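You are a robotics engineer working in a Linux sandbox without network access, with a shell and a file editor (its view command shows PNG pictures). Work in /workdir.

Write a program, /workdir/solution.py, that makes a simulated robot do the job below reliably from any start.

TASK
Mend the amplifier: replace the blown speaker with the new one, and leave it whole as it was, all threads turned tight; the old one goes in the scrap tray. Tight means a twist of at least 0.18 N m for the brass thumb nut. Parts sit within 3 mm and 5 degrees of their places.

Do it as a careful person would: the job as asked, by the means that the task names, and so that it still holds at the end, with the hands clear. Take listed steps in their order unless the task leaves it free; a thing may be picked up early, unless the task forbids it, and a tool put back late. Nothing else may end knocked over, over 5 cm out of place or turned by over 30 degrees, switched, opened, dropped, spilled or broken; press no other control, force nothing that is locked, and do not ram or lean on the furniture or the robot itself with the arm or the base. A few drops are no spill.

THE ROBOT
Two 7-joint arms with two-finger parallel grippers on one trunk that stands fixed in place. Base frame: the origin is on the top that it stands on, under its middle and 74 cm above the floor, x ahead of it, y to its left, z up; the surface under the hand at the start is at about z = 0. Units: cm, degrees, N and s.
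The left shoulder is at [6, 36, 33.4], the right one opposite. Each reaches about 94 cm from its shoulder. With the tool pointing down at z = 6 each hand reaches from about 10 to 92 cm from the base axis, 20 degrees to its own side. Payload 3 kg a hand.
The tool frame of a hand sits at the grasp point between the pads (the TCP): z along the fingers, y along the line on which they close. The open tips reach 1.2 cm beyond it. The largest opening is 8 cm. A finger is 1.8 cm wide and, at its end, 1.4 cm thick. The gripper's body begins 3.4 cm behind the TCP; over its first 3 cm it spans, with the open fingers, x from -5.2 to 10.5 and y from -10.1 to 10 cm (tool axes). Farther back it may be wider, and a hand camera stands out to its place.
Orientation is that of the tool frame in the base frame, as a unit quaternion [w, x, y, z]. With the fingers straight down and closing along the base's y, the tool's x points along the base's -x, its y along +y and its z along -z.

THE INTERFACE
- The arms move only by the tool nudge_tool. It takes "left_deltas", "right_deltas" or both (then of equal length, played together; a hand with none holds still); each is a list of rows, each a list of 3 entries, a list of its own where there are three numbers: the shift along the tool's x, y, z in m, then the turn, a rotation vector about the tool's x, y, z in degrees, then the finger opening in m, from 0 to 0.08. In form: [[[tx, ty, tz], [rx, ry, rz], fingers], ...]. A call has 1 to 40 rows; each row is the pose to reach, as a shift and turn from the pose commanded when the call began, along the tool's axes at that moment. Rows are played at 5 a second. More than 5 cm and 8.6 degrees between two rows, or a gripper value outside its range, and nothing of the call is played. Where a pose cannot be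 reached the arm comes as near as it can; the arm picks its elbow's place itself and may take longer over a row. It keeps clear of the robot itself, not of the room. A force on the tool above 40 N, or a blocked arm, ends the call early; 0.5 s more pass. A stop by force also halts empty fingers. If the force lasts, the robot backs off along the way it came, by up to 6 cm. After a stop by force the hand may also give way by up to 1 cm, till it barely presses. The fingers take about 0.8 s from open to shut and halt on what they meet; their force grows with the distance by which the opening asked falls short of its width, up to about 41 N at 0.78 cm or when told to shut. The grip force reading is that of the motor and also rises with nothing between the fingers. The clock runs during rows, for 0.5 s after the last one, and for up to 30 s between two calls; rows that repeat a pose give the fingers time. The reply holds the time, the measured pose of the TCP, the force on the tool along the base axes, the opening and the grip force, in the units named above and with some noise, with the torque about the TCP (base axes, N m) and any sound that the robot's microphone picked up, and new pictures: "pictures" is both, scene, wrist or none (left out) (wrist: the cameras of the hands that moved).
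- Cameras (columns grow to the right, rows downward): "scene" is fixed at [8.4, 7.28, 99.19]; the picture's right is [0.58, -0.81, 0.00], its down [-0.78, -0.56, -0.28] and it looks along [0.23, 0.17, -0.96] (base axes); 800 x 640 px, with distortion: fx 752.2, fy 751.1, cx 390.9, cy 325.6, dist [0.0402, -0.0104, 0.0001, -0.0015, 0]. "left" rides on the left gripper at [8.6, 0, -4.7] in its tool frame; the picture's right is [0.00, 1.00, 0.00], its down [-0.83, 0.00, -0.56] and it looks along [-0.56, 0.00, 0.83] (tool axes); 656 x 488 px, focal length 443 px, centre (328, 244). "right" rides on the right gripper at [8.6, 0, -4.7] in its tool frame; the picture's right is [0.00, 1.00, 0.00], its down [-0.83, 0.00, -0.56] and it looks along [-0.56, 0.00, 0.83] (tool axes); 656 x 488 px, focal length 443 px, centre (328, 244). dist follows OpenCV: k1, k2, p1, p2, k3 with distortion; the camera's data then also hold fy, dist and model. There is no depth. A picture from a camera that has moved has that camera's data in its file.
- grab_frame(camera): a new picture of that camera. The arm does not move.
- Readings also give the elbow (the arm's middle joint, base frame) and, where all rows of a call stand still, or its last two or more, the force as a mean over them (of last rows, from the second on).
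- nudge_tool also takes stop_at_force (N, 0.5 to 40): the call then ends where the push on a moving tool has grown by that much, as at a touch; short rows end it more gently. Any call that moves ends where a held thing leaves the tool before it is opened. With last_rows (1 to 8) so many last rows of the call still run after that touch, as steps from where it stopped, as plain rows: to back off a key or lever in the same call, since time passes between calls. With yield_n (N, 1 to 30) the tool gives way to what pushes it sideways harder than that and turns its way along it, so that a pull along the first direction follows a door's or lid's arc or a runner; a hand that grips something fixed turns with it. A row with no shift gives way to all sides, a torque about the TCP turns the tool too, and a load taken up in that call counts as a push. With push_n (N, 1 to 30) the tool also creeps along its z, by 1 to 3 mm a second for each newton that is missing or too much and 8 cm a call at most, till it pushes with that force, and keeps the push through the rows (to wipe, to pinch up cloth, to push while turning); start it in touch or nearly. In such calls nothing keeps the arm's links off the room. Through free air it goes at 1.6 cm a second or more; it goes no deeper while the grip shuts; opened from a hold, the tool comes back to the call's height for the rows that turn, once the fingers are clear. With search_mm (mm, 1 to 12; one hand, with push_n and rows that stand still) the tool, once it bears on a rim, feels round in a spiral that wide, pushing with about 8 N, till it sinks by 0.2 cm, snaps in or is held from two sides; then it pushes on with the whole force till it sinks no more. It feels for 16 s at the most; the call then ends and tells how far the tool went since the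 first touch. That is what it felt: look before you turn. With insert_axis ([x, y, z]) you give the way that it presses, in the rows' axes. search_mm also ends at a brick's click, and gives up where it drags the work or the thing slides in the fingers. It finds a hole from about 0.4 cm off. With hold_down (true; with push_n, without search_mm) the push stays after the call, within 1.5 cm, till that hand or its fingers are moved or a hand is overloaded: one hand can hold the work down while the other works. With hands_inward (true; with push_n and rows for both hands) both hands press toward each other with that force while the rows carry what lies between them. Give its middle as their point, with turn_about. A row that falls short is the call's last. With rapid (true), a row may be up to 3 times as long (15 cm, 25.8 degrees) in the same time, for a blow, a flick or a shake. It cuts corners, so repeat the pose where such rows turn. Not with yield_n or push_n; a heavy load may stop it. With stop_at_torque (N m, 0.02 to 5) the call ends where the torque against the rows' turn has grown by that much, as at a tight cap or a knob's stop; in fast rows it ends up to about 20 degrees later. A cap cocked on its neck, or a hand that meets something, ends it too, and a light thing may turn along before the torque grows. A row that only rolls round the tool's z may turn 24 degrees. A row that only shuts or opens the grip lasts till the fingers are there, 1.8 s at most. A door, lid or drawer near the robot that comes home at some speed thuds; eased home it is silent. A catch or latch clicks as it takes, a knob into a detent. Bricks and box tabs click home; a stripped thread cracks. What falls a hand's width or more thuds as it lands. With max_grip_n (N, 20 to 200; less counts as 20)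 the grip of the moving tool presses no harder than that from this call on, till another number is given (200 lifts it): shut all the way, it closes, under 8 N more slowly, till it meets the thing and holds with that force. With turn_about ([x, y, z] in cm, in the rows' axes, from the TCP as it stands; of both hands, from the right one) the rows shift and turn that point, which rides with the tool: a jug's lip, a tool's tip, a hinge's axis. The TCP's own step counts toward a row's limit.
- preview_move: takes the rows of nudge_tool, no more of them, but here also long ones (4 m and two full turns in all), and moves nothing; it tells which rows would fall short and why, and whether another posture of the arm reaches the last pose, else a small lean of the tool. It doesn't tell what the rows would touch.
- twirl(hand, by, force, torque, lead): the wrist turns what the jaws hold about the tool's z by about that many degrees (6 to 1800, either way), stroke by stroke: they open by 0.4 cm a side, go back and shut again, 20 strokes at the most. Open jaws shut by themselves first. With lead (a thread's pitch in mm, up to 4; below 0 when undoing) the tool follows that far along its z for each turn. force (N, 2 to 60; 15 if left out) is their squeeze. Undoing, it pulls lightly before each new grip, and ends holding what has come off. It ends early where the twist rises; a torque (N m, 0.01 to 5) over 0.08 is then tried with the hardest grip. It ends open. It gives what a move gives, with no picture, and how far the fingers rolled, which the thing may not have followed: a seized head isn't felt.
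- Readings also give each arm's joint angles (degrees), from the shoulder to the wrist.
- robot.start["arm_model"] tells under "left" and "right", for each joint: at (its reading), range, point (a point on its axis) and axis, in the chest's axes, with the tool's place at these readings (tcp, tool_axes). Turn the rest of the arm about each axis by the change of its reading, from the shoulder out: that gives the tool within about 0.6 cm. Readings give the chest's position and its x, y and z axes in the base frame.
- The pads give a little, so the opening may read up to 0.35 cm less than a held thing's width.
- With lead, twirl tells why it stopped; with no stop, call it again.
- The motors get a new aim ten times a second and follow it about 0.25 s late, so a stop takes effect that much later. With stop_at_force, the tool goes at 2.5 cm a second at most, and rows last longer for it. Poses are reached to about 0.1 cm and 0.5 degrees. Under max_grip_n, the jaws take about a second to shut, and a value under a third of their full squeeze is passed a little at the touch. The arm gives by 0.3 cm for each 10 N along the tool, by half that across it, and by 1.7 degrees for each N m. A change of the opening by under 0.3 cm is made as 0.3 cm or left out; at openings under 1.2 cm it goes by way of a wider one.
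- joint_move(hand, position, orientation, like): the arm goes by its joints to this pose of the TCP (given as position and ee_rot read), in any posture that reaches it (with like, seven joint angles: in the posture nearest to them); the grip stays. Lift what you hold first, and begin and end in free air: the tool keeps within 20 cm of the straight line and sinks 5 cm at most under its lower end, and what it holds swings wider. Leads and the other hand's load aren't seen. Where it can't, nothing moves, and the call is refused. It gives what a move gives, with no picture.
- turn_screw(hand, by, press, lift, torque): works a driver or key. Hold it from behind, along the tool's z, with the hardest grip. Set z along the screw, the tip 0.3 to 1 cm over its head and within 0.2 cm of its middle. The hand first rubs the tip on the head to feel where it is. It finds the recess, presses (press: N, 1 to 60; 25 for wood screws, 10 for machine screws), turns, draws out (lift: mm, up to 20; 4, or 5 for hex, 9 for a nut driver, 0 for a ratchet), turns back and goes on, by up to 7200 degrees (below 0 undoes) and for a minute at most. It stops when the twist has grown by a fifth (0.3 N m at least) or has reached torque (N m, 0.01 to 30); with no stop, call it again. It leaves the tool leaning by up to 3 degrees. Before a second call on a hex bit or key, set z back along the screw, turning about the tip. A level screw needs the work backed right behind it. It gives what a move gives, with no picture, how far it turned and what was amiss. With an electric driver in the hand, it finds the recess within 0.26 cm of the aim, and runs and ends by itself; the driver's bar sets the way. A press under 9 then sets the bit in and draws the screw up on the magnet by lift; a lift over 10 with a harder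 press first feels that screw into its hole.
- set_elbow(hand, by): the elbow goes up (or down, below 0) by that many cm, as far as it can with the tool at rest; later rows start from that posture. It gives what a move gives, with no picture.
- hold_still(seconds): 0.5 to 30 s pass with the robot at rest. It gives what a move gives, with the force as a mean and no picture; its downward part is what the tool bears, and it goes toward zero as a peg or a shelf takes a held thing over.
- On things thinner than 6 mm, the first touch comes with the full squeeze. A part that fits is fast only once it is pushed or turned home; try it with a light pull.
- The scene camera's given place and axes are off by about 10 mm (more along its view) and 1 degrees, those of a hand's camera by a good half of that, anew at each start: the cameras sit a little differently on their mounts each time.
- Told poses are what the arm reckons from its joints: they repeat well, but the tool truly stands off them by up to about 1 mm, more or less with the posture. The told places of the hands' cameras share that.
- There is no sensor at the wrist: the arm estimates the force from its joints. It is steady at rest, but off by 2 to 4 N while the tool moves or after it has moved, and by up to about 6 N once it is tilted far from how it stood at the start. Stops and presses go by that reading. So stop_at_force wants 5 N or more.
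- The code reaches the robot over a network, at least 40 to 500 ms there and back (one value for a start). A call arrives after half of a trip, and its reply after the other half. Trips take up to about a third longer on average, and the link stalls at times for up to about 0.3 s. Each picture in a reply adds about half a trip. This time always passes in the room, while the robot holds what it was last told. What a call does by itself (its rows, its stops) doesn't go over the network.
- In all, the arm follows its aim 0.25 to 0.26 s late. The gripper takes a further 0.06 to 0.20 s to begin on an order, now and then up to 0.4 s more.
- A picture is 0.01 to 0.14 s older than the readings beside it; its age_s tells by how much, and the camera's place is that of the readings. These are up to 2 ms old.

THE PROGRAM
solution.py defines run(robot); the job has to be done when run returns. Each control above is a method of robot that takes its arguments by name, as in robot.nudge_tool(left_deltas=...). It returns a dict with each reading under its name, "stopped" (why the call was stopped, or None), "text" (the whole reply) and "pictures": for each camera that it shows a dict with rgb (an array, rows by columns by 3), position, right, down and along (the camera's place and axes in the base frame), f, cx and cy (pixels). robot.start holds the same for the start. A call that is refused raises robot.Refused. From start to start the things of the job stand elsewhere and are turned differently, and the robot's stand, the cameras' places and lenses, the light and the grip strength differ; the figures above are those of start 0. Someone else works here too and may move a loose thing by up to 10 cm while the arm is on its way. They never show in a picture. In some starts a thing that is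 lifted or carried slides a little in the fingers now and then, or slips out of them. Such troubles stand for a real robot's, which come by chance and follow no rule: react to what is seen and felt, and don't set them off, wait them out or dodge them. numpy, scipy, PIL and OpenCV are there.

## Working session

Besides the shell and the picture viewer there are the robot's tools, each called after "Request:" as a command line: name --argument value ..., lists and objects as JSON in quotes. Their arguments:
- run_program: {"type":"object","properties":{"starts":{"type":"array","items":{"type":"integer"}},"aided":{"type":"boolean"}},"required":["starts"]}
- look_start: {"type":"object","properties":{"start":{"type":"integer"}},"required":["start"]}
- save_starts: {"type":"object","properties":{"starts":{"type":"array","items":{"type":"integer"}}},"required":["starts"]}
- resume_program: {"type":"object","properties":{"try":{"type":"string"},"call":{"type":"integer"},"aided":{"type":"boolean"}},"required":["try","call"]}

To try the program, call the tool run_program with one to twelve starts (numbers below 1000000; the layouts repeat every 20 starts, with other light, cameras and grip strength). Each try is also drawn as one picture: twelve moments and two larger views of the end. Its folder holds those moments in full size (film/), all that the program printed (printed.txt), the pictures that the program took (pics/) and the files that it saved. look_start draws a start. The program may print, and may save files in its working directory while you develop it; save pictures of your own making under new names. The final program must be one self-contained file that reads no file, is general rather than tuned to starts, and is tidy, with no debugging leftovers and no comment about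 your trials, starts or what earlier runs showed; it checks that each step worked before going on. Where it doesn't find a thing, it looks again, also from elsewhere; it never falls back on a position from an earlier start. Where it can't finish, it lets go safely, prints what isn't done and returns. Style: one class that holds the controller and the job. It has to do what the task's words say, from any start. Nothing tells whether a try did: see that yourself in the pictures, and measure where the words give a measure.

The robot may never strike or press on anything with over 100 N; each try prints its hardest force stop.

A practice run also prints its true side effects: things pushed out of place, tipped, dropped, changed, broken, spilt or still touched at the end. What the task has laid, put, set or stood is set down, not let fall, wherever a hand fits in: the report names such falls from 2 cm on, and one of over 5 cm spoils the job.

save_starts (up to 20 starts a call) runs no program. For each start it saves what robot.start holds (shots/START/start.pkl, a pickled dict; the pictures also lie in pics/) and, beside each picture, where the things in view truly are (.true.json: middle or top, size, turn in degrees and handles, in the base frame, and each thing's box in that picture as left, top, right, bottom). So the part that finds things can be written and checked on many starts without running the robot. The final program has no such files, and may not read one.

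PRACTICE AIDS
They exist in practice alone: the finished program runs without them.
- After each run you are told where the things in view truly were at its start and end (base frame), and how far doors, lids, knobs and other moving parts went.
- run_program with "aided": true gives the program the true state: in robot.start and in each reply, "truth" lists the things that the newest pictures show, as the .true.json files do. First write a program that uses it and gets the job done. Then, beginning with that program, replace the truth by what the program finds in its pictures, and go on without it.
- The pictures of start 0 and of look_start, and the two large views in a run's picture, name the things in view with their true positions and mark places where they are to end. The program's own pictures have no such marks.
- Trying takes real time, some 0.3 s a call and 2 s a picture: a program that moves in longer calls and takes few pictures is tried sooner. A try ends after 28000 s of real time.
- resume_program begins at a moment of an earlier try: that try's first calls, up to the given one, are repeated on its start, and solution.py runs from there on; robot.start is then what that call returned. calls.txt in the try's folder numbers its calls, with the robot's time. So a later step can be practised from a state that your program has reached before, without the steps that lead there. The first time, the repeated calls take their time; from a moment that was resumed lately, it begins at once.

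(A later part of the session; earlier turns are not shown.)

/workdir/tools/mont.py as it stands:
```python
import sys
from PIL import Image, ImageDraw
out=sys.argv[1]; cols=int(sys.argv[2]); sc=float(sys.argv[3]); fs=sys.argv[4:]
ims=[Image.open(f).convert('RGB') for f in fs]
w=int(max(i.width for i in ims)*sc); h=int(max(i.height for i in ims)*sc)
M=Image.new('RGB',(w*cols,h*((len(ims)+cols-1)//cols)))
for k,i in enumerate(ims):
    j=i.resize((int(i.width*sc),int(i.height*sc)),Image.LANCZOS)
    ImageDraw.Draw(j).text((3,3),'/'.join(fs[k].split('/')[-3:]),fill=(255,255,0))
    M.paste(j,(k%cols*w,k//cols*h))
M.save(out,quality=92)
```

View /workdir/runs/007_start13/film.png

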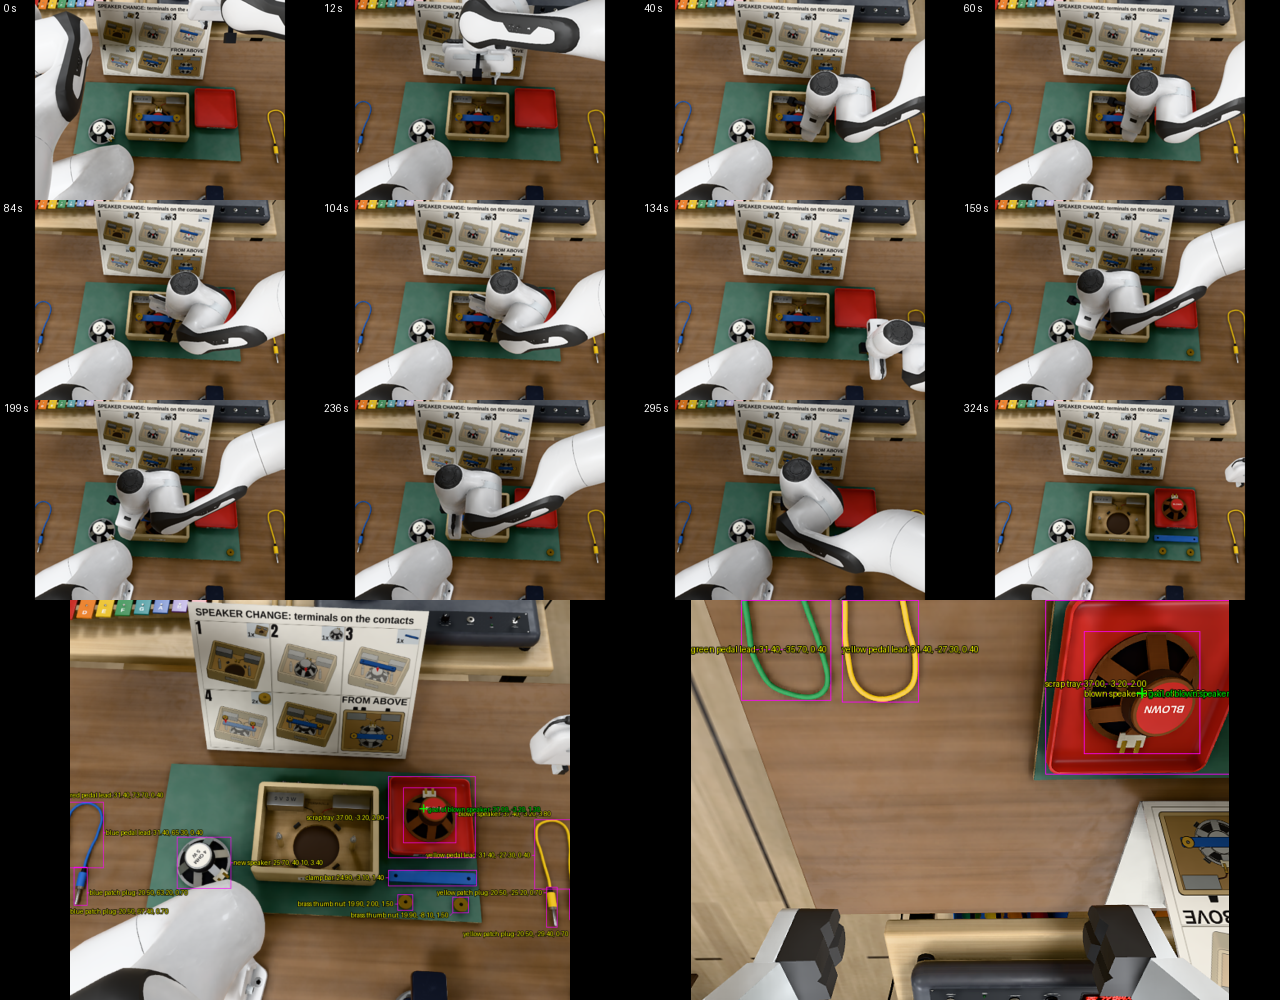

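```bash
cd /workdir; R=runs/007_start2; python3 tools/mont.py out/a.jpg 3 0.95 $R/v_{r_over,r_c0,r_c2,n0_at,n0_held,n0_park,bar_top,bar_grip,bar_held}.png;  python3 tools/mont.py out/b.jpg 3 0.95 $R/v_{bar_park,park_top,old_above,old_held,empty_top,empty_obl,empty_obl90,empty_obl180,n1_off}.png
```

```text
(no output)
```

View /workdir/out/a.jpg

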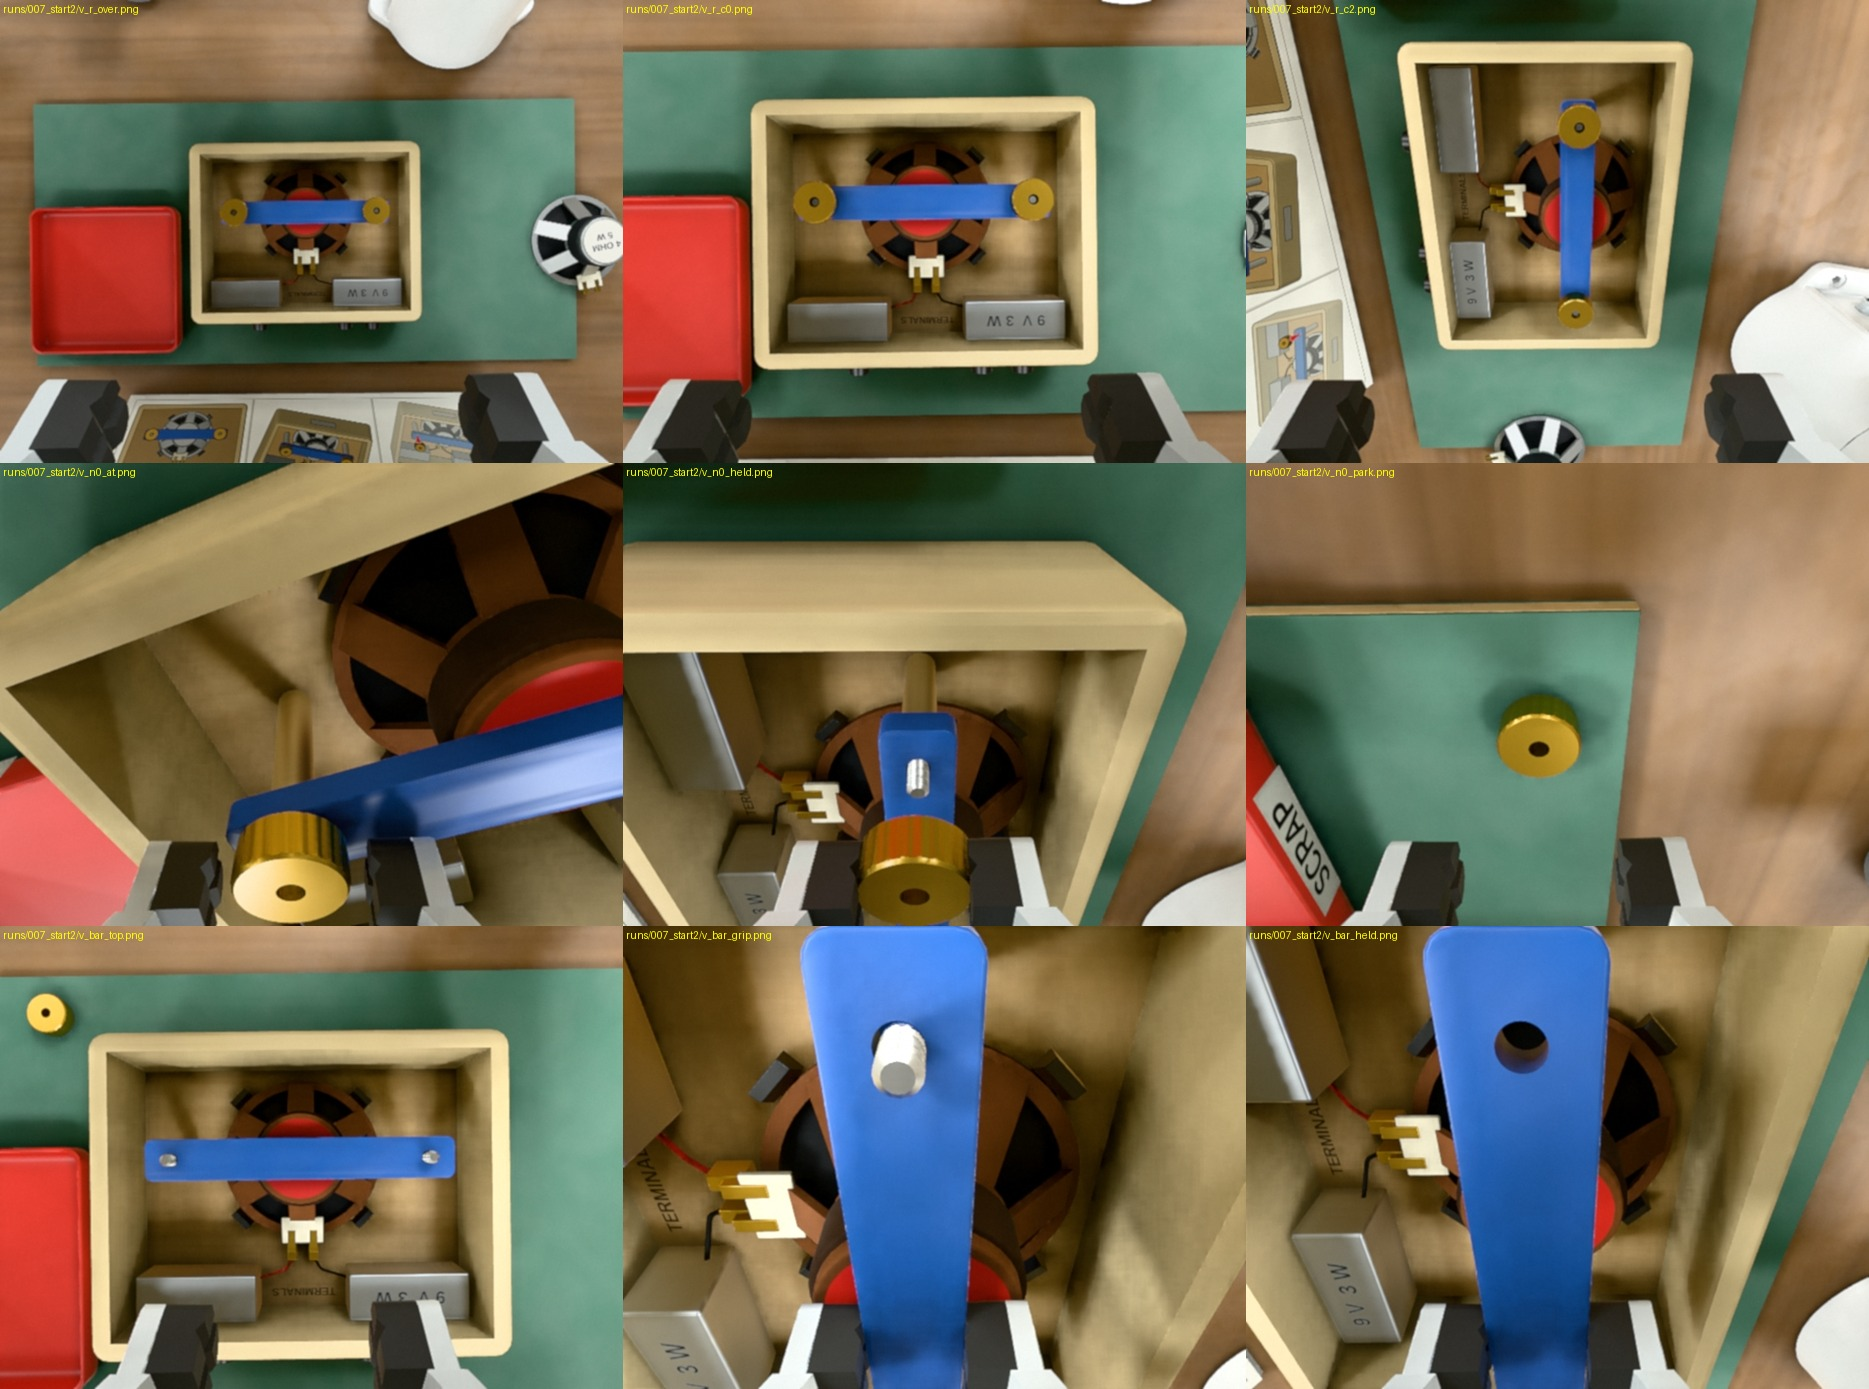

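View /workdir/out/b.jpg

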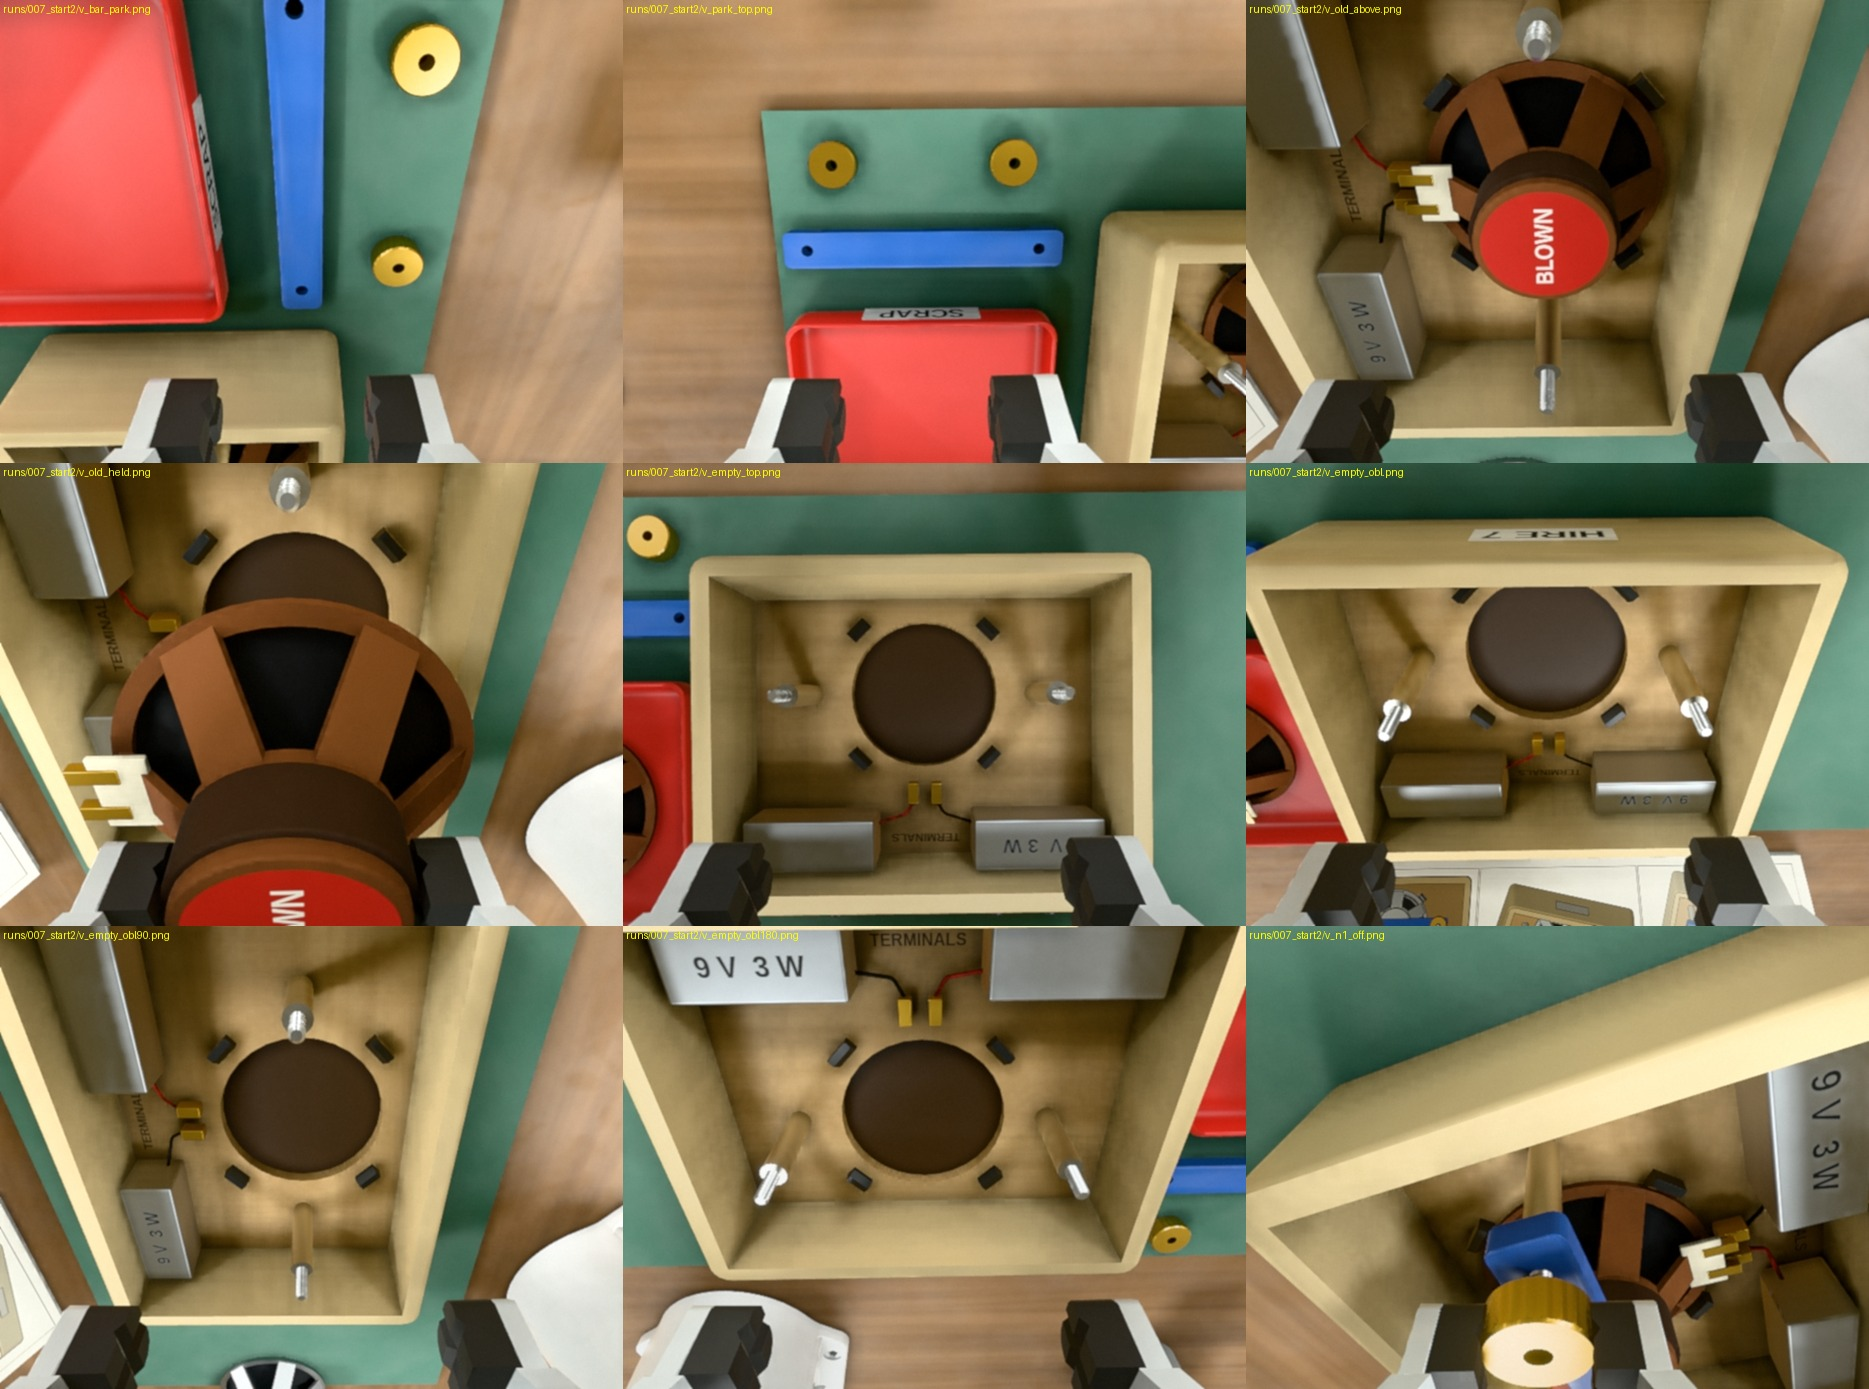

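```bash
cd /workdir; cat > tools/vis.py <<'E'
import numpy as np, cv2, pickle
from types import SimpleNamespace as NS
from scipy.spatial.transform import Rotation as Rot
from scipy.optimize import least_squares
from scipy.ndimage import map_coordinates

def load(f):
    p = pickle.load(open(f, 'rb'))
    R = np.array([p['right'], p['down'], p['along']], float).T
    u, _, vt = np.linalg.svd(R); R = u @ vt
    img = cv2.GaussianBlur(p['rgb'].astype(np.float32), (0, 0), 0.7)
    return NS(rgb=p['rgb'], img=img, R=R, p=np.array(p['position'], float), f=p['f'], cx=p['cx'], cy=p['cy'], raw=p, name=f)
def cam(v, m):
    return v.p + v.R @ m[:3], v.R @ Rot.from_rotvec(m[3:6], degrees=True).as_matrix()
def proj(v, P, m):
    p, R = cam(v, m); c = (np.asarray(P, float) - p) @ R
    return c[..., :2] / c[..., 2:] * v.f + [v.cx, v.cy]
def back(v, uv, z, m):
    p, R = cam(v, m); d = R @ np.array([(uv[0] - v.cx) / v.f, (uv[1] - v.cy) / v.f, 1]); return p + d * (z - p[2]) / d[2]
def circle(c, r, n=48):
    a = np.arange(n) * 2 * np.pi / n; N = np.c_[np.cos(a), np.sin(a), 0 * a]; return np.array(c) + r * N, N
def rect(c, hx, hy, n=24, m=0.5):
    P = []; N = []
    for s in (-1, 1):
        for t in np.linspace(-hy + m, hy - m, n): P.append([s * hx, t, 0]); N.append([s, 0, 0])
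        for t in np.linspace(-hx + m, hx - m, n): P.append([t, s * hy, 0]); N.append([0, s, 0])
    return np.array(P) + c, np.array(N, float)
def hits(v, P, N, m, w, reach):
    uv = proj(v, P, m); T = np.cross([0, 0, 1], N)
    t = proj(v, P + 0.01 * T, m) - uv; t /= np.linalg.norm(t, axis=1)[:, None]
    n = np.c_[-t[:, 1], t[:, 0]]; n *= np.sign(((proj(v, P + 0.01 * N, m) - uv) * n).sum(1))[:, None]
    s = np.arange(-reach - 1, reach + 1.01, 0.5)
    prof = 0
    for k in (-1.5, 0, 1.5):
        q = (uv[:, None] + s[None, :, None] * n[:, None] + k * t[:, None] - 0.5).astype(np.float32)
        prof = prof + cv2.remap(v.img, q[..., 0], q[..., 1], cv2.INTER_LINEAR, borderMode=cv2.BORDER_REPLICATE) / 3
    g = prof[:, 2:] - prof[:, :-2]; s = s[1:-1]
    g = np.linalg.norm(g, axis=2) / 1.7 if w is None else g @ np.array(w, float)
    k = np.argmax(g[:, 1:-1], 1) + 1; i = np.arange(len(P))
    a, b, c = g[i, k - 1], g[i, k], g[i, k + 1]
    ok = (b > 3) & (b >= a) & (b >= c) & (uv[:, 0] > 3) & (uv[:, 0] < 653) & (uv[:, 1] > 3) & (uv[:, 1] < 485)
    off = s[k] + 0.25 * (a - c) / np.minimum(a - 2 * b + c, -1e-6)
    return uv + off[:, None] * n, n, ok
def solve(items, x0, reaches, prior=None, verbose=False):
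    """items: (view, fn(x)->(P,N), fn(x)->mount, colour weights)"""
    x = np.array(x0, float)
    for reach in reaches:
        H = [hits(v, *fp(x), fm(x), w, reach) for v, fp, fm, w in items]
        def parts(x): return [((proj(v, fp(x)[0], fm(x)) - h) * n).sum(1)[ok] for (v, fp, fm, w), (h, n, ok) in zip(items, H)]
        sc = max(0.5, reach / 5)
        def res(x):
            r = np.concatenate(parts(x)); r = np.sign(r) * sc * np.sqrt(np.log1p((r / sc) ** 2))
            return r if prior is None else np.r_[r, prior(x)]
        x = least_squares(res, x, max_nfev=12).x
    if verbose:
        print('  med |res|', [(round(float(np.median(np.abs(r))), 2), len(r)) if len(r) else None for r in parts(x)])
    return x
def draw(v, sets, m, box=None, sc=2):
    im = cv2.resize(v.rgb, None, fx=sc, fy=sc, interpolation=cv2.INTER_CUBIC)
    for P in sets:
        for u in proj(v, P, m) * sc - 0.5:
            if abs(u).max() < 1e4: cv2.circle(im, (int(u[0] * 16), int(u[1] * 16)), 16, (255, 0, 255), -1, cv2.LINE_AA, 4)
    if box: im = im[box[1] * sc:box[3] * sc, box[0] * sc:box[2] * sc]
    return im
E
cat > tools/dim1.py <<'E'
import sys; sys.path.insert(0,'tools')
from vis import *
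np.set_printoptions(precision=3,suppress=True,linewidth=200)
L=[1/3]*3
for run in ['007_start2','007_start13']:
    V=[load(f'runs/{run}/v_{n}.pkl') for n in ['r_over','r_c0','r_c1','r_c2','r_c3','r_c4']]
    print(back(V[1],(150,123),9,np.zeros(6)),back(V[1],(484,372),9,np.zeros(6)))
    # x: mount 6, cx, cy, yaw, hx, hy, z
    def rim(x):
        P,N=rect([0,0,0],x[9],x[10]); R=Rot.from_euler('z',x[8],degrees=True).as_matrix()
        return P@R.T+[x[6],x[7],x[11]],N@R.T
    x=np.r_[np.zeros(6),32,19,0,8,10.5,9]
    it=[(v,rim,lambda x:x[:6],L) for v in V]
    x=solve(it,x,[14,10,8,5,3,2],lambda x:np.r_[x[:6]/.6,(x[11]-9)/.005],True); print(run,x)
    x2=solve(it,x,[2,2],lambda x:np.r_[x[:6]/.6],True); print(' free z',x2)
    m=x[:6]
    for v in V:
        y=solve([(v,lambda y:rim(np.r_[m,y[0],y[1],y[3],x[9],x[10],y[2]]),lambda y:m,L)],[x[6],x[7],9,0],[3,2]); print('   view',y)
    for yy in (12.2,25.8):
        it=[(v,lambda y:circle(y[:3],y[3]),lambda y:m,None) for v in V[1:]]+[(v,lambda y:circle(y[:3],y[4],16),lambda y:m,L) for v in V[1:]]
        print('  nut',solve(it,[30,yy,9.15,1.3,.25],[3,2,2,1.5],None,True))
    np.save(f'out/mount_{run}.npy',m)
E
python3 tools/dim1.py
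```

```text
[25.004  8.467  9.   ] [39.652 28.078  9.   ]
  med |res| [(0.25, 81), (0.41, 37), (0.33, 40), (0.16, 34), (0.49, 53), (0.31, 42)]
007_start2 [-0.769  1.267  1.051  2.006  1.937 -0.507 31.963 18.905  1.77   7.28   9.731  8.999]
  med |res| [(0.1, 96), (0.26, 57), (0.11, 87), (0.18, 38), (0.12, 87), (0.21, 83)]
 free z [ 0.404  0.019 -0.112  0.022  0.347  0.495 32.158 18.855  0.203  7.834 10.325  7.51 ]
   view [32.063 18.822  8.938  0.738]
   view [ 53.132   8.18  -19.922   7.337]
   view [  64.811  -36.108 -106.614    7.602]
   view [26.855 18.795 29.523  0.479]
   view [  51.919   94.554 -197.332   25.157]
   view [31.853 18.916  8.463  1.673]
  med |res| [(0.86, 12), (0.95, 23), (0.66, 15), (0.95, 10), (0.13, 48), None, None, (0.67, 5), None, (0.1, 13)]
  nut [29.991 12.266  9.189  1.212  0.306]
  med |res| [(0.96, 11), (0.78, 12), (0.65, 6), (0.34, 33), (0.74, 11), None, None, None, (0.15, 7), None]
  nut [29.906 25.723  9.408  1.266  0.22 ]
[24.898  8.492  9.   ] [39.512 28.097  9.   ]
  med |res| [(0.27, 93), (0.14, 39), (1.79, 20), (0.15, 48), (0.18, 22), (0.23, 46)]
007_start13 [ 0.61  -0.169  4.187 -0.634 -1.184  0.971 32.105 19.028 -0.713  6.452  8.83   9.   ]
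  med |res| [(0.29, 93), (0.22, 38), (2.02, 16), (0.18, 49), (0.18, 22), (0.29, 46)]
 free z [ 0.555 -0.105  4.15  -0.533 -1.097  0.658 32.112 19.032 -0.397  6.425  8.825  9.084]
   view [32.1   19.042  8.934 -0.308]
   view [-156.8   -288.05  -684.466  -47.869]
   view [30.719 21.187 13.341 -1.2  ]
   view [32.071 19.033  8.91  -0.742]
   view [ 31.153 -39.004  25.932  -0.102]
   view [33.619 18.835 -2.978 -0.93 ]
  med |res| [(0.7, 6), (0.49, 9), (1.12, 6), (0.8, 10), (0.32, 15), (0.08, 3), None, (0.62, 4), (0.21, 2), (1.02, 3)]
  nut [30.034 12.244  9.152  1.278  0.339]
  med |res| [(0.79, 7), (0.25, 13), (0.73, 18), (1.11, 9), (0.61, 11), (0.74, 9), (0.3, 8), None, (0.99, 3), (0.19, 9)]
  nut [30.071 25.873  9.321  1.253  0.036]
```

```bash
cd /workdir; cat > tools/dim1.py <<'E'
import sys; sys.path.insert(0,'tools')
from vis import *
np.set_printoptions(precision=3,suppress=True,linewidth=200)
L=[1/3]*3
for run,names in [('007_start2',['r_over','r_c0','r_c1','r_c2','r_c3','r_c4','bar_top','empty_top','empty_obl','empty_obl90','empty_obl180']),('007_start13',['r_over','r_c0','r_c1','r_c2','r_c3','r_c4','bar_top','empty_top','empty_obl','empty_obl90','empty_obl180']),('002_start0',['top32','top20','obl18','obl90','obl170'])]:
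    V=[load(f'runs/{run}/v_{n}.pkl') for n in names]
    def rim(x):
        P,N=rect([0,0,0],x[9],x[10]); R=Rot.from_euler('z',x[8],degrees=True).as_matrix()
        return P@R.T+[x[6],x[7],x[11]],N@R.T
    x=np.r_[np.zeros(6),32.2,19,0,7.9,10.4,7.5]
    it=[(v,rim,lambda x:x[:6],L) for v in V]
    x0=x.copy()
    x=solve(it,x,[20,14,10,8],lambda x:np.r_[x[:6]/.3,(x[9:]-x0[9:])/.005],True); print(run,x)
    x=solve(it,x,[5,3,2,2],lambda x:np.r_[x[:6]/.6],True); print(' free z',x)
    m=x[:6]
    for v in V:
        y=solve([(v,lambda y:rim(np.r_[m,y[0],y[1],y[3],x[9],x[10],y[2]]),lambda y:m,L)],[x[6],x[7],x[11],0],[3,2]); print('   view',y)
    for yy in (12.2,25.8):
        W=V[1:6]
        it=[(v,lambda y:circle(y[:3],y[3]),lambda y:m,None) for v in W]+[(v,lambda y:circle(y[:3],y[4],16),lambda y:m,L) for v in W]
        print('  nut',solve(it,[30,yy,9.15,1.3,.25],[3,2,2,1.5],None,True))
    np.save(f'out/mount_{run}.npy',m)
E
python3 tools/dim1.py
```

```text
  med |res| [(0.34, 95), (0.62, 96), (0.27, 96), (0.6, 95), (0.27, 96), (0.22, 96), (0.31, 83), (0.33, 67), (0.59, 91), (0.29, 52), (0.56, 60)]
007_start2 [ 0.372  0.018 -0.256  0.025  0.391  1.004 32.149 18.869 -0.389  7.891 10.399  7.496]
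  med |res| [(0.16, 96), (0.55, 96), (0.17, 96), (0.46, 96), (0.15, 96), (0.32, 96), (0.33, 81), (0.27, 65), (0.36, 91), (0.28, 49), (0.66, 47)]
 free z [ 0.342  0.059 -0.118  0.104  0.441  0.966 32.151 18.866 -0.306  7.848 10.348  7.466]
   view [32.135 18.866  7.443 -0.301]
   view [32.197 18.848  7.457 -0.295]
   view [32.18  18.872  7.452 -0.214]
   view [32.19  18.865  7.433 -0.135]
   view [32.158 18.863  7.455 -0.288]
   view [32.147 18.824  7.465 -0.23 ]
   view [32.131 18.871  7.5   -0.499]
   view [32.133 18.875  7.49  -0.492]
   view [32.124 18.878  7.478 -0.418]
   view [32.136 18.87   7.47  -0.241]
   view [32.081 18.912  7.515 -0.453]
  med |res| [(0.7, 48), (0.3, 48), (0.58, 48), (0.7, 47), (0.3, 48), (0.27, 16), (0.28, 16), (0.32, 16), (0.6, 16), (0.52, 14)]
  nut [30.168 12.1    9.137  1.287  0.307]
  med |res| [(0.57, 44), (0.43, 48), (0.71, 47), (0.31, 48), (0.34, 48), (0.43, 16), (0.11, 13), (0.06, 12), (0.31, 12), (0.48, 16)]
  nut [30.219 25.63   9.121  1.275  0.321]
  med |res| [(0.35, 96), (0.86, 96), (0.35, 96), (0.48, 93), (0.2, 96), (0.56, 96), (0.6, 86), (0.36, 71), (1.37, 86), (0.76, 47), (0.51, 55)]
007_start13 [ 0.025  0.46  -0.673  0.128 -0.183  0.314 31.938 19.107  0.121  7.895 10.404  7.501]
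  med |res| [(0.14, 96), (1.04, 96), (0.3, 96), (0.39, 96), (0.15, 96), (0.48, 96), (0.6, 86), (0.26, 66), (1.45, 81), (0.21, 40), (0.41, 42)]
 free z [ 0.05   0.472 -0.709  0.107 -0.225  0.361 31.942 19.113  0.14   7.891 10.39   7.558]
   view [31.933 19.124  7.543  0.206]
   view [32.025 19.152  7.578  0.178]
   view [32.025 19.103  7.534  0.099]
   view [31.97  19.135  7.535  0.134]
   view [31.937 19.117  7.552  0.179]
   view [31.974 19.092  7.483 -0.006]
   view [31.92  19.103  7.625 -0.077]
   view [31.934 19.112  7.557  0.018]
   view [31.9   19.039  7.54  -0.099]
   view [31.832 19.045  7.602 -0.091]
   view [31.978 19.078  7.61  -0.225]
  med |res| [(0.74, 45), (0.37, 48), (0.6, 47), (0.34, 48), (0.42, 48), (0.88, 16), (0.26, 16), (0.58, 16), (0.57, 16), (0.15, 16)]
  nut [30.013 12.319  9.244  1.305  0.305]
  med |res| [(0.66, 44), (0.43, 48), (0.62, 48), (0.65, 47), (0.28, 45), (0.94, 16), (0.36, 14), (0.39, 12), (0.64, 16), (0.12, 16)]
  nut [29.975 25.889  9.272  1.295  0.322]
  med |res| [(0.13, 87), (0.24, 86), (0.11, 96), (0.12, 63), (0.07, 63)]
002_start0 [-0.014  0.055  1.073  0.038  0.029  0.369 31.955 19.     0.369  7.898 10.401  7.503]
  med |res| [(0.12, 96), (0.13, 84), (0.16, 96), (0.11, 63), (0.07, 63)]
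 free z [-0.009  0.091  1.077  0.091  0.02   0.372 31.957 19.001  0.358  7.883 10.382  7.539]
   view [31.966 18.999  7.527  0.323]
   view [31.953 19.002  7.543  0.334]
   view [31.96  19.002  7.534  0.391]
   view [31.947 19.017  7.554  0.35 ]
   view [31.968 18.999  7.542  0.322]
  med |res| [(0.24, 46), (0.42, 27), (0.32, 42), (0.19, 48), (0.51, 16), (0.67, 12), (0.9, 16), (0.79, 16)]
  nut [30.003 12.218  9.19   1.302  0.315]
  med |res| [(0.43, 47), (0.2, 34), (0.44, 47), (0.28, 39), (0.16, 16), (0.89, 13), (0.25, 16), (0.54, 12)]
  nut [29.916 25.805  9.148  1.307  0.324]
```

```bash
cd /workdir; cat > tools/dim2.py <<'E'
import sys; sys.path.insert(0,'tools')
from vis import *
np.set_printoptions(precision=3,suppress=True,linewidth=200)
L=np.array([1/3]*3)
m=np.load('out/mount_002_start0.npy')
V=[load(f'runs/002_start0/v_{n}.pkl') for n in ['sp_top','sp_obl','sp_obl90']]
for nm,r,z,w in [('rim out',5.15,1.1,-L),('rim in',4.5,1.1,L),('label',2.25,5.9,-L),('cap',2.55,5.85,-L)]:
    print(nm,solve([(v,lambda y:circle(y[:3],y[3],90),lambda y:m,w) for v in V],[39.3,46.7,z,r],[4,3,2,1.5],None,True))
def ortho(v,m,c,z,half,res=0.02):
    a=np.arange(-half,half,res); X,Y=np.meshgrid(c[0]+a,c[1]-a)
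    uv=(proj(v,np.dstack([X,Y,0*X+z]),m)-0.5).astype(np.float32)
    im=cv2.remap(v.rgb,uv[...,0],uv[...,1],cv2.INTER_CUBIC)
    for k in range(-int(half),int(half)+1):
        p=int((k+half)/res); cv2.line(im,(p,0),(p,8),(255,255,0),1); cv2.line(im,(0,p),(8,p),(255,255,0),1)
        for j in range(-int(half),int(half)+1): cv2.circle(im,(p,int((j+half)/res)),1,(255,0,255),-1)
    return im
rows=[np.hstack([ortho(v,m,(39.3,46.7),z,6.4) for v in V]) for z in (1.15,2.9)]
cv2.imwrite('out/a.jpg',np.vstack(rows)[...,::-1])
E
python3 tools/dim2.py
```

```text
  med |res| [(0.09, 83), (0.28, 64), (0.54, 63)]
rim out [39.264 46.717  1.387  5.144]
  med |res| [(0.13, 61), (0.25, 44), (0.58, 42)]
rim in [39.271 46.715  1.335  4.562]
  med |res| [(0.21, 65), (0.38, 51), (0.39, 90)]
label [39.273 46.72   5.991  2.212]
  med |res| [(0.15, 90), (0.21, 86), (0.37, 90)]
cap [39.274 46.713  5.903  2.475]
```

View /workdir/out/a.jpg

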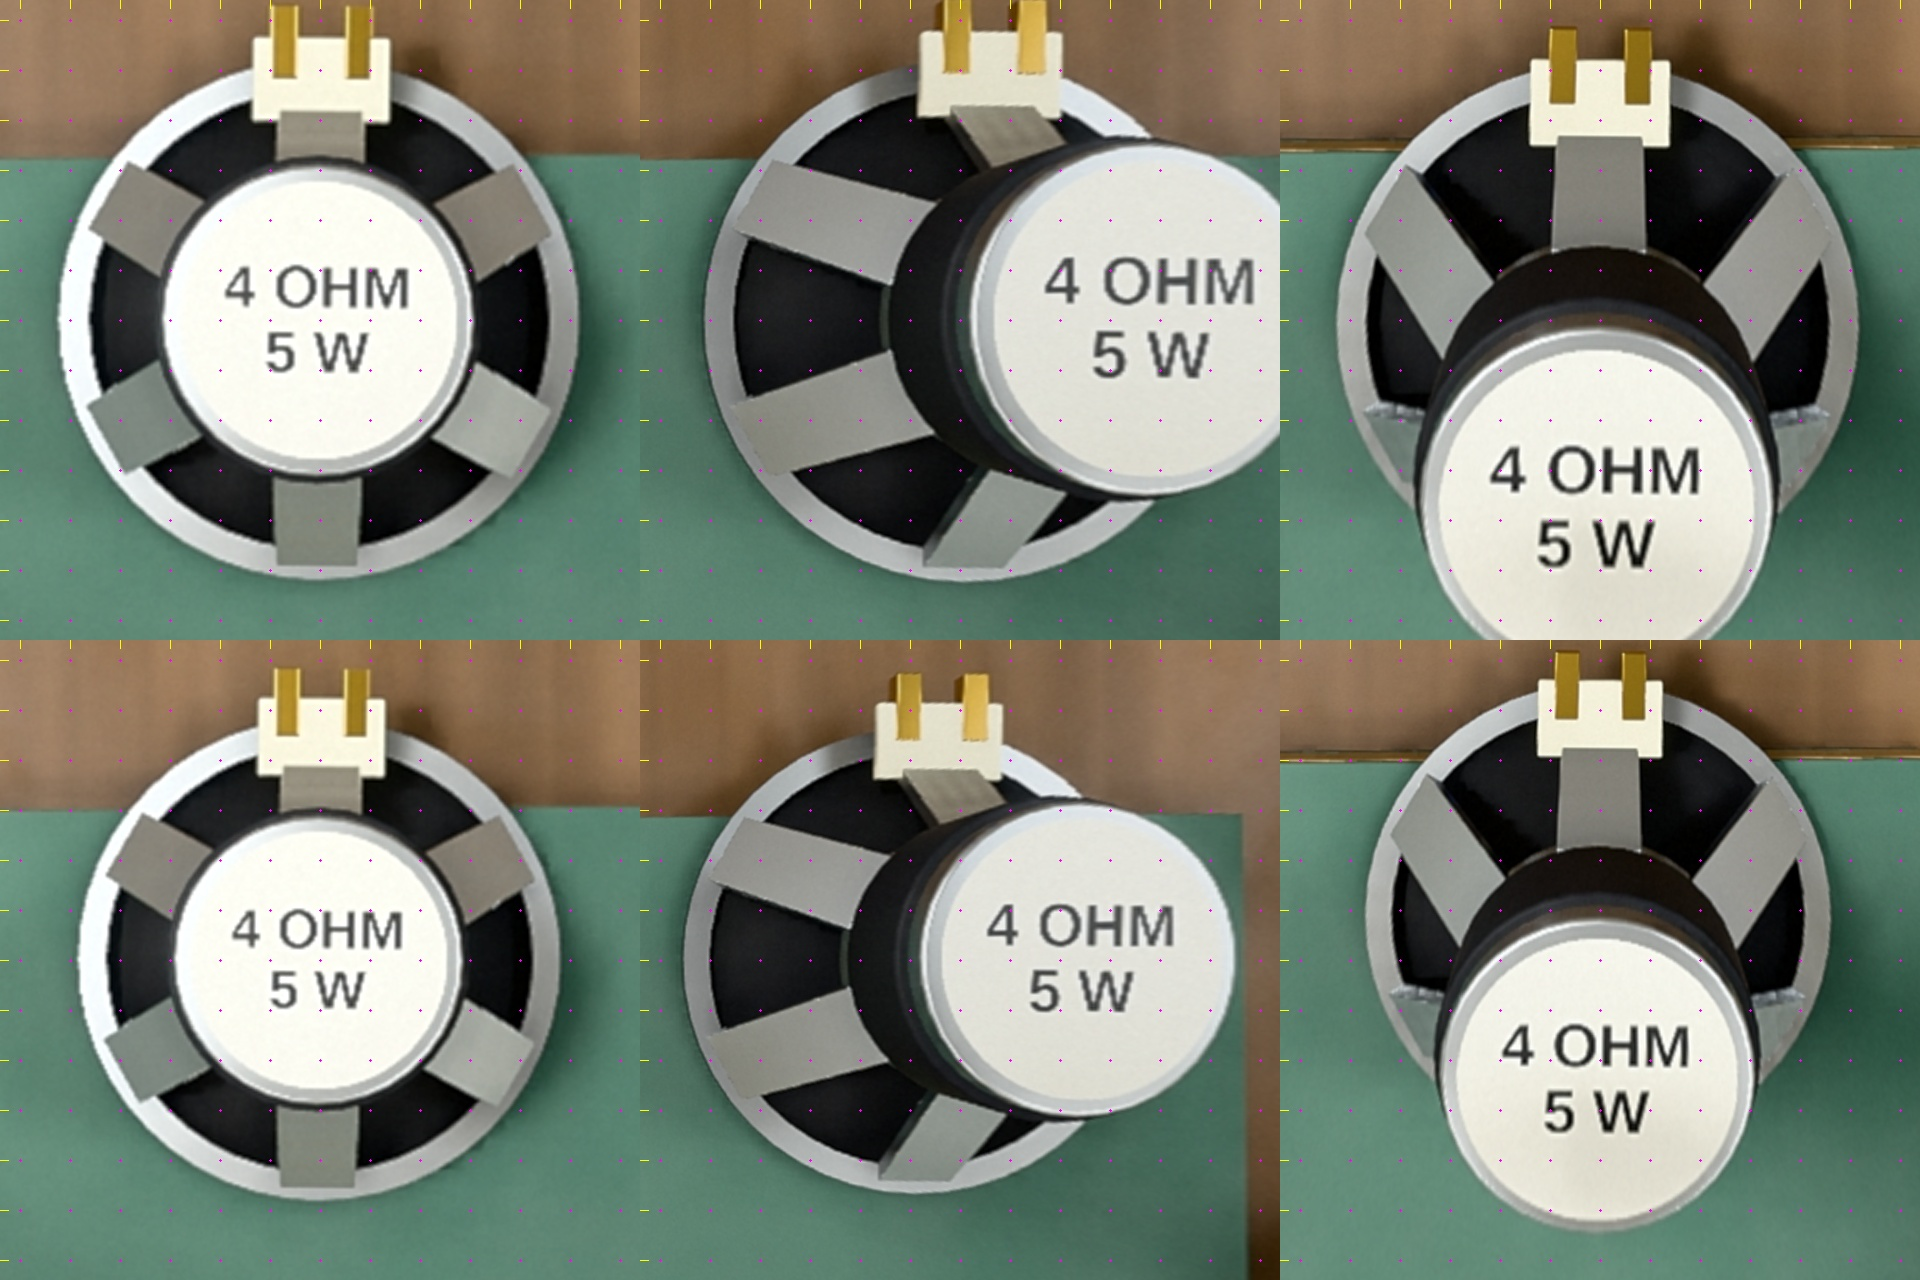

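```bash
cd /workdir; cat > tools/dim3.py <<'E'
import sys; sys.path.insert(0,'tools')
from vis import *
np.set_printoptions(precision=3,suppress=True,linewidth=200)
L=np.array([1/3]*3)
m=np.load('out/mount_002_start0.npy')
V=[load(f'runs/002_start0/v_{n}.pkl') for n in ['sp_top','sp_obl','sp_obl90']]
c=np.array([39.27,46.715,0.93])
def rz(a): return Rot.from_euler('z',a,degrees=True).as_matrix()
def spokes(y,ks):
    P=[];N=[]
    for k in ks:
        R=rz(y[0]+60*k)
        for s in(-1,1):
            for r in np.linspace(3.3,4.3,8): P.append(R@[r,s*y[1],y[2]+y[3]*(4.85-r)]);N.append(R@[0,s,0])
    return np.array(P)+c,np.array(N)
import vis
y=solve([(V[0],lambda y:spokes(y,range(1,6)),lambda y:m,-L),(V[1],lambda y:spokes(y,(1,2)),lambda y:m,-L),(V[2],lambda y:spokes(y,(-1,1)),lambda y:m,-L)],[89,.77,.45,1.0],[6,4,3,2],None,True);print('spokes',y)
def block(y):
    P=[];N=[]
    for t in np.linspace(.15,.85,6):
        for s in(-1,1): P.append([y[1]+t*(y[2]-y[1]),s*y[3],y[4]]);N.append([0,s,0])
    for t in (-1.15,-1.05,1.05,1.15): P.append([y[1],t,y[4]]);N.append([-1,0,0])
    for t in (-1.15,-.3,0,.3,1.15): P.append([y[2],t,y[4]]);N.append([1,0,0])
    return np.array(P)@rz(y[0]).T+c,np.array(N,float)@rz(y[0]).T
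print('block',solve([(v,block,lambda y:m,-L) for v in V],[89,3.75,5.35,1.3,1.3],[6,4,3,2],None,True))
def ortho(v,m,c,z,half,res=0.02):
    a=np.arange(-half,half,res); X,Y=np.meshgrid(c[0]+a,c[1]-a)
    uv=(proj(v,np.dstack([X,Y,0*X+z]),m)-0.5).astype(np.float32)
    im=cv2.remap(v.rgb,uv[...,0],uv[...,1],cv2.INTER_CUBIC)
    for k in range(-int(half),int(half)+1):
        for j in range(-int(half),int(half)+1): cv2.circle(im,(int((k+half)/res),int((j+half)/res)),1,(255,0,255),-1)
    return im
run='007_start2'; m=np.load(f'out/mount_{run}.npy')
V=[load(f'runs/{run}/v_{n}.pkl') for n in ['empty_top','empty_obl90','empty_obl180']]
rows=[np.hstack([ortho(v,m,(30.15,18.87),z,6.4) for v in V]) for z in (2.9,)]
for r in rows:
    for k in range(3): cv2.circle(r,(320+640*k,320),int(5.15/.02),(0,255,255),1)
rows.append(np.hstack([ortho(v,m,(30.15,18.87+s*6.8),9.0,1.6,0.01)  for s in(-1,1) for v in V]))
W=[load(f'runs/{run}/v_{n}.pkl') for n in ['bar_top','n0_held','bar_grip']]
rows.append(np.hstack([ortho(v,m,(30.15,18.87-6.8),z,1.6,0.01)  for z in(9.0,7.95) for v in W]))
cv2.imwrite('out/a.jpg',np.vstack(rows)[...,::-1])
B=np.array([1,0,-1.])
def bar(y,v):
    P,N=rect([0,0,0],y[4],y[5],14,0.45); P=P@rz(y[3]).T+y[:3];N=N@rz(y[3]).T
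    P[:,2]-=0.85*(((cam(v,m)[0]-P)*N).sum(1)>0); return P,N
def holes(y):
    a=[circle([0,s*y[6],0],y[7],16) for s in(-1,1)]
    return np.vstack([p for p,n in a])@rz(y[3]).T+y[:3],np.vstack([n for p,n in a])@rz(y[3]).T
W=[load(f'runs/{run}/v_{n}.pkl') for n in ['park_top','bar_park']]
print('bar',solve([(v,lambda y,v=v:bar(y,v),lambda y:m,B) for v in W]+[(v,holes,lambda y:m,L) for v in W],[25.1,-3.1,1.8,0,1.1,8.2,6.8,.33],[8,5,3,2,2],None,True))
E
python3 tools/dim3.py
```

```text
  med |res| [(0.19, 80), (0.13, 32), (0.26, 32)]
spokes [89.548  0.812  0.448  0.958]
  med |res| [(0.16, 21), (0.1, 19), (0.24, 21)]
block [89.605  3.795  5.408  1.311  1.206]
  med |res| [(0.1, 51), (0.13, 40), (0.26, 32), (0.23, 24)]
bar [25.107 -3.146  1.823 -0.284  1.096  8.161  6.772  0.306]
```

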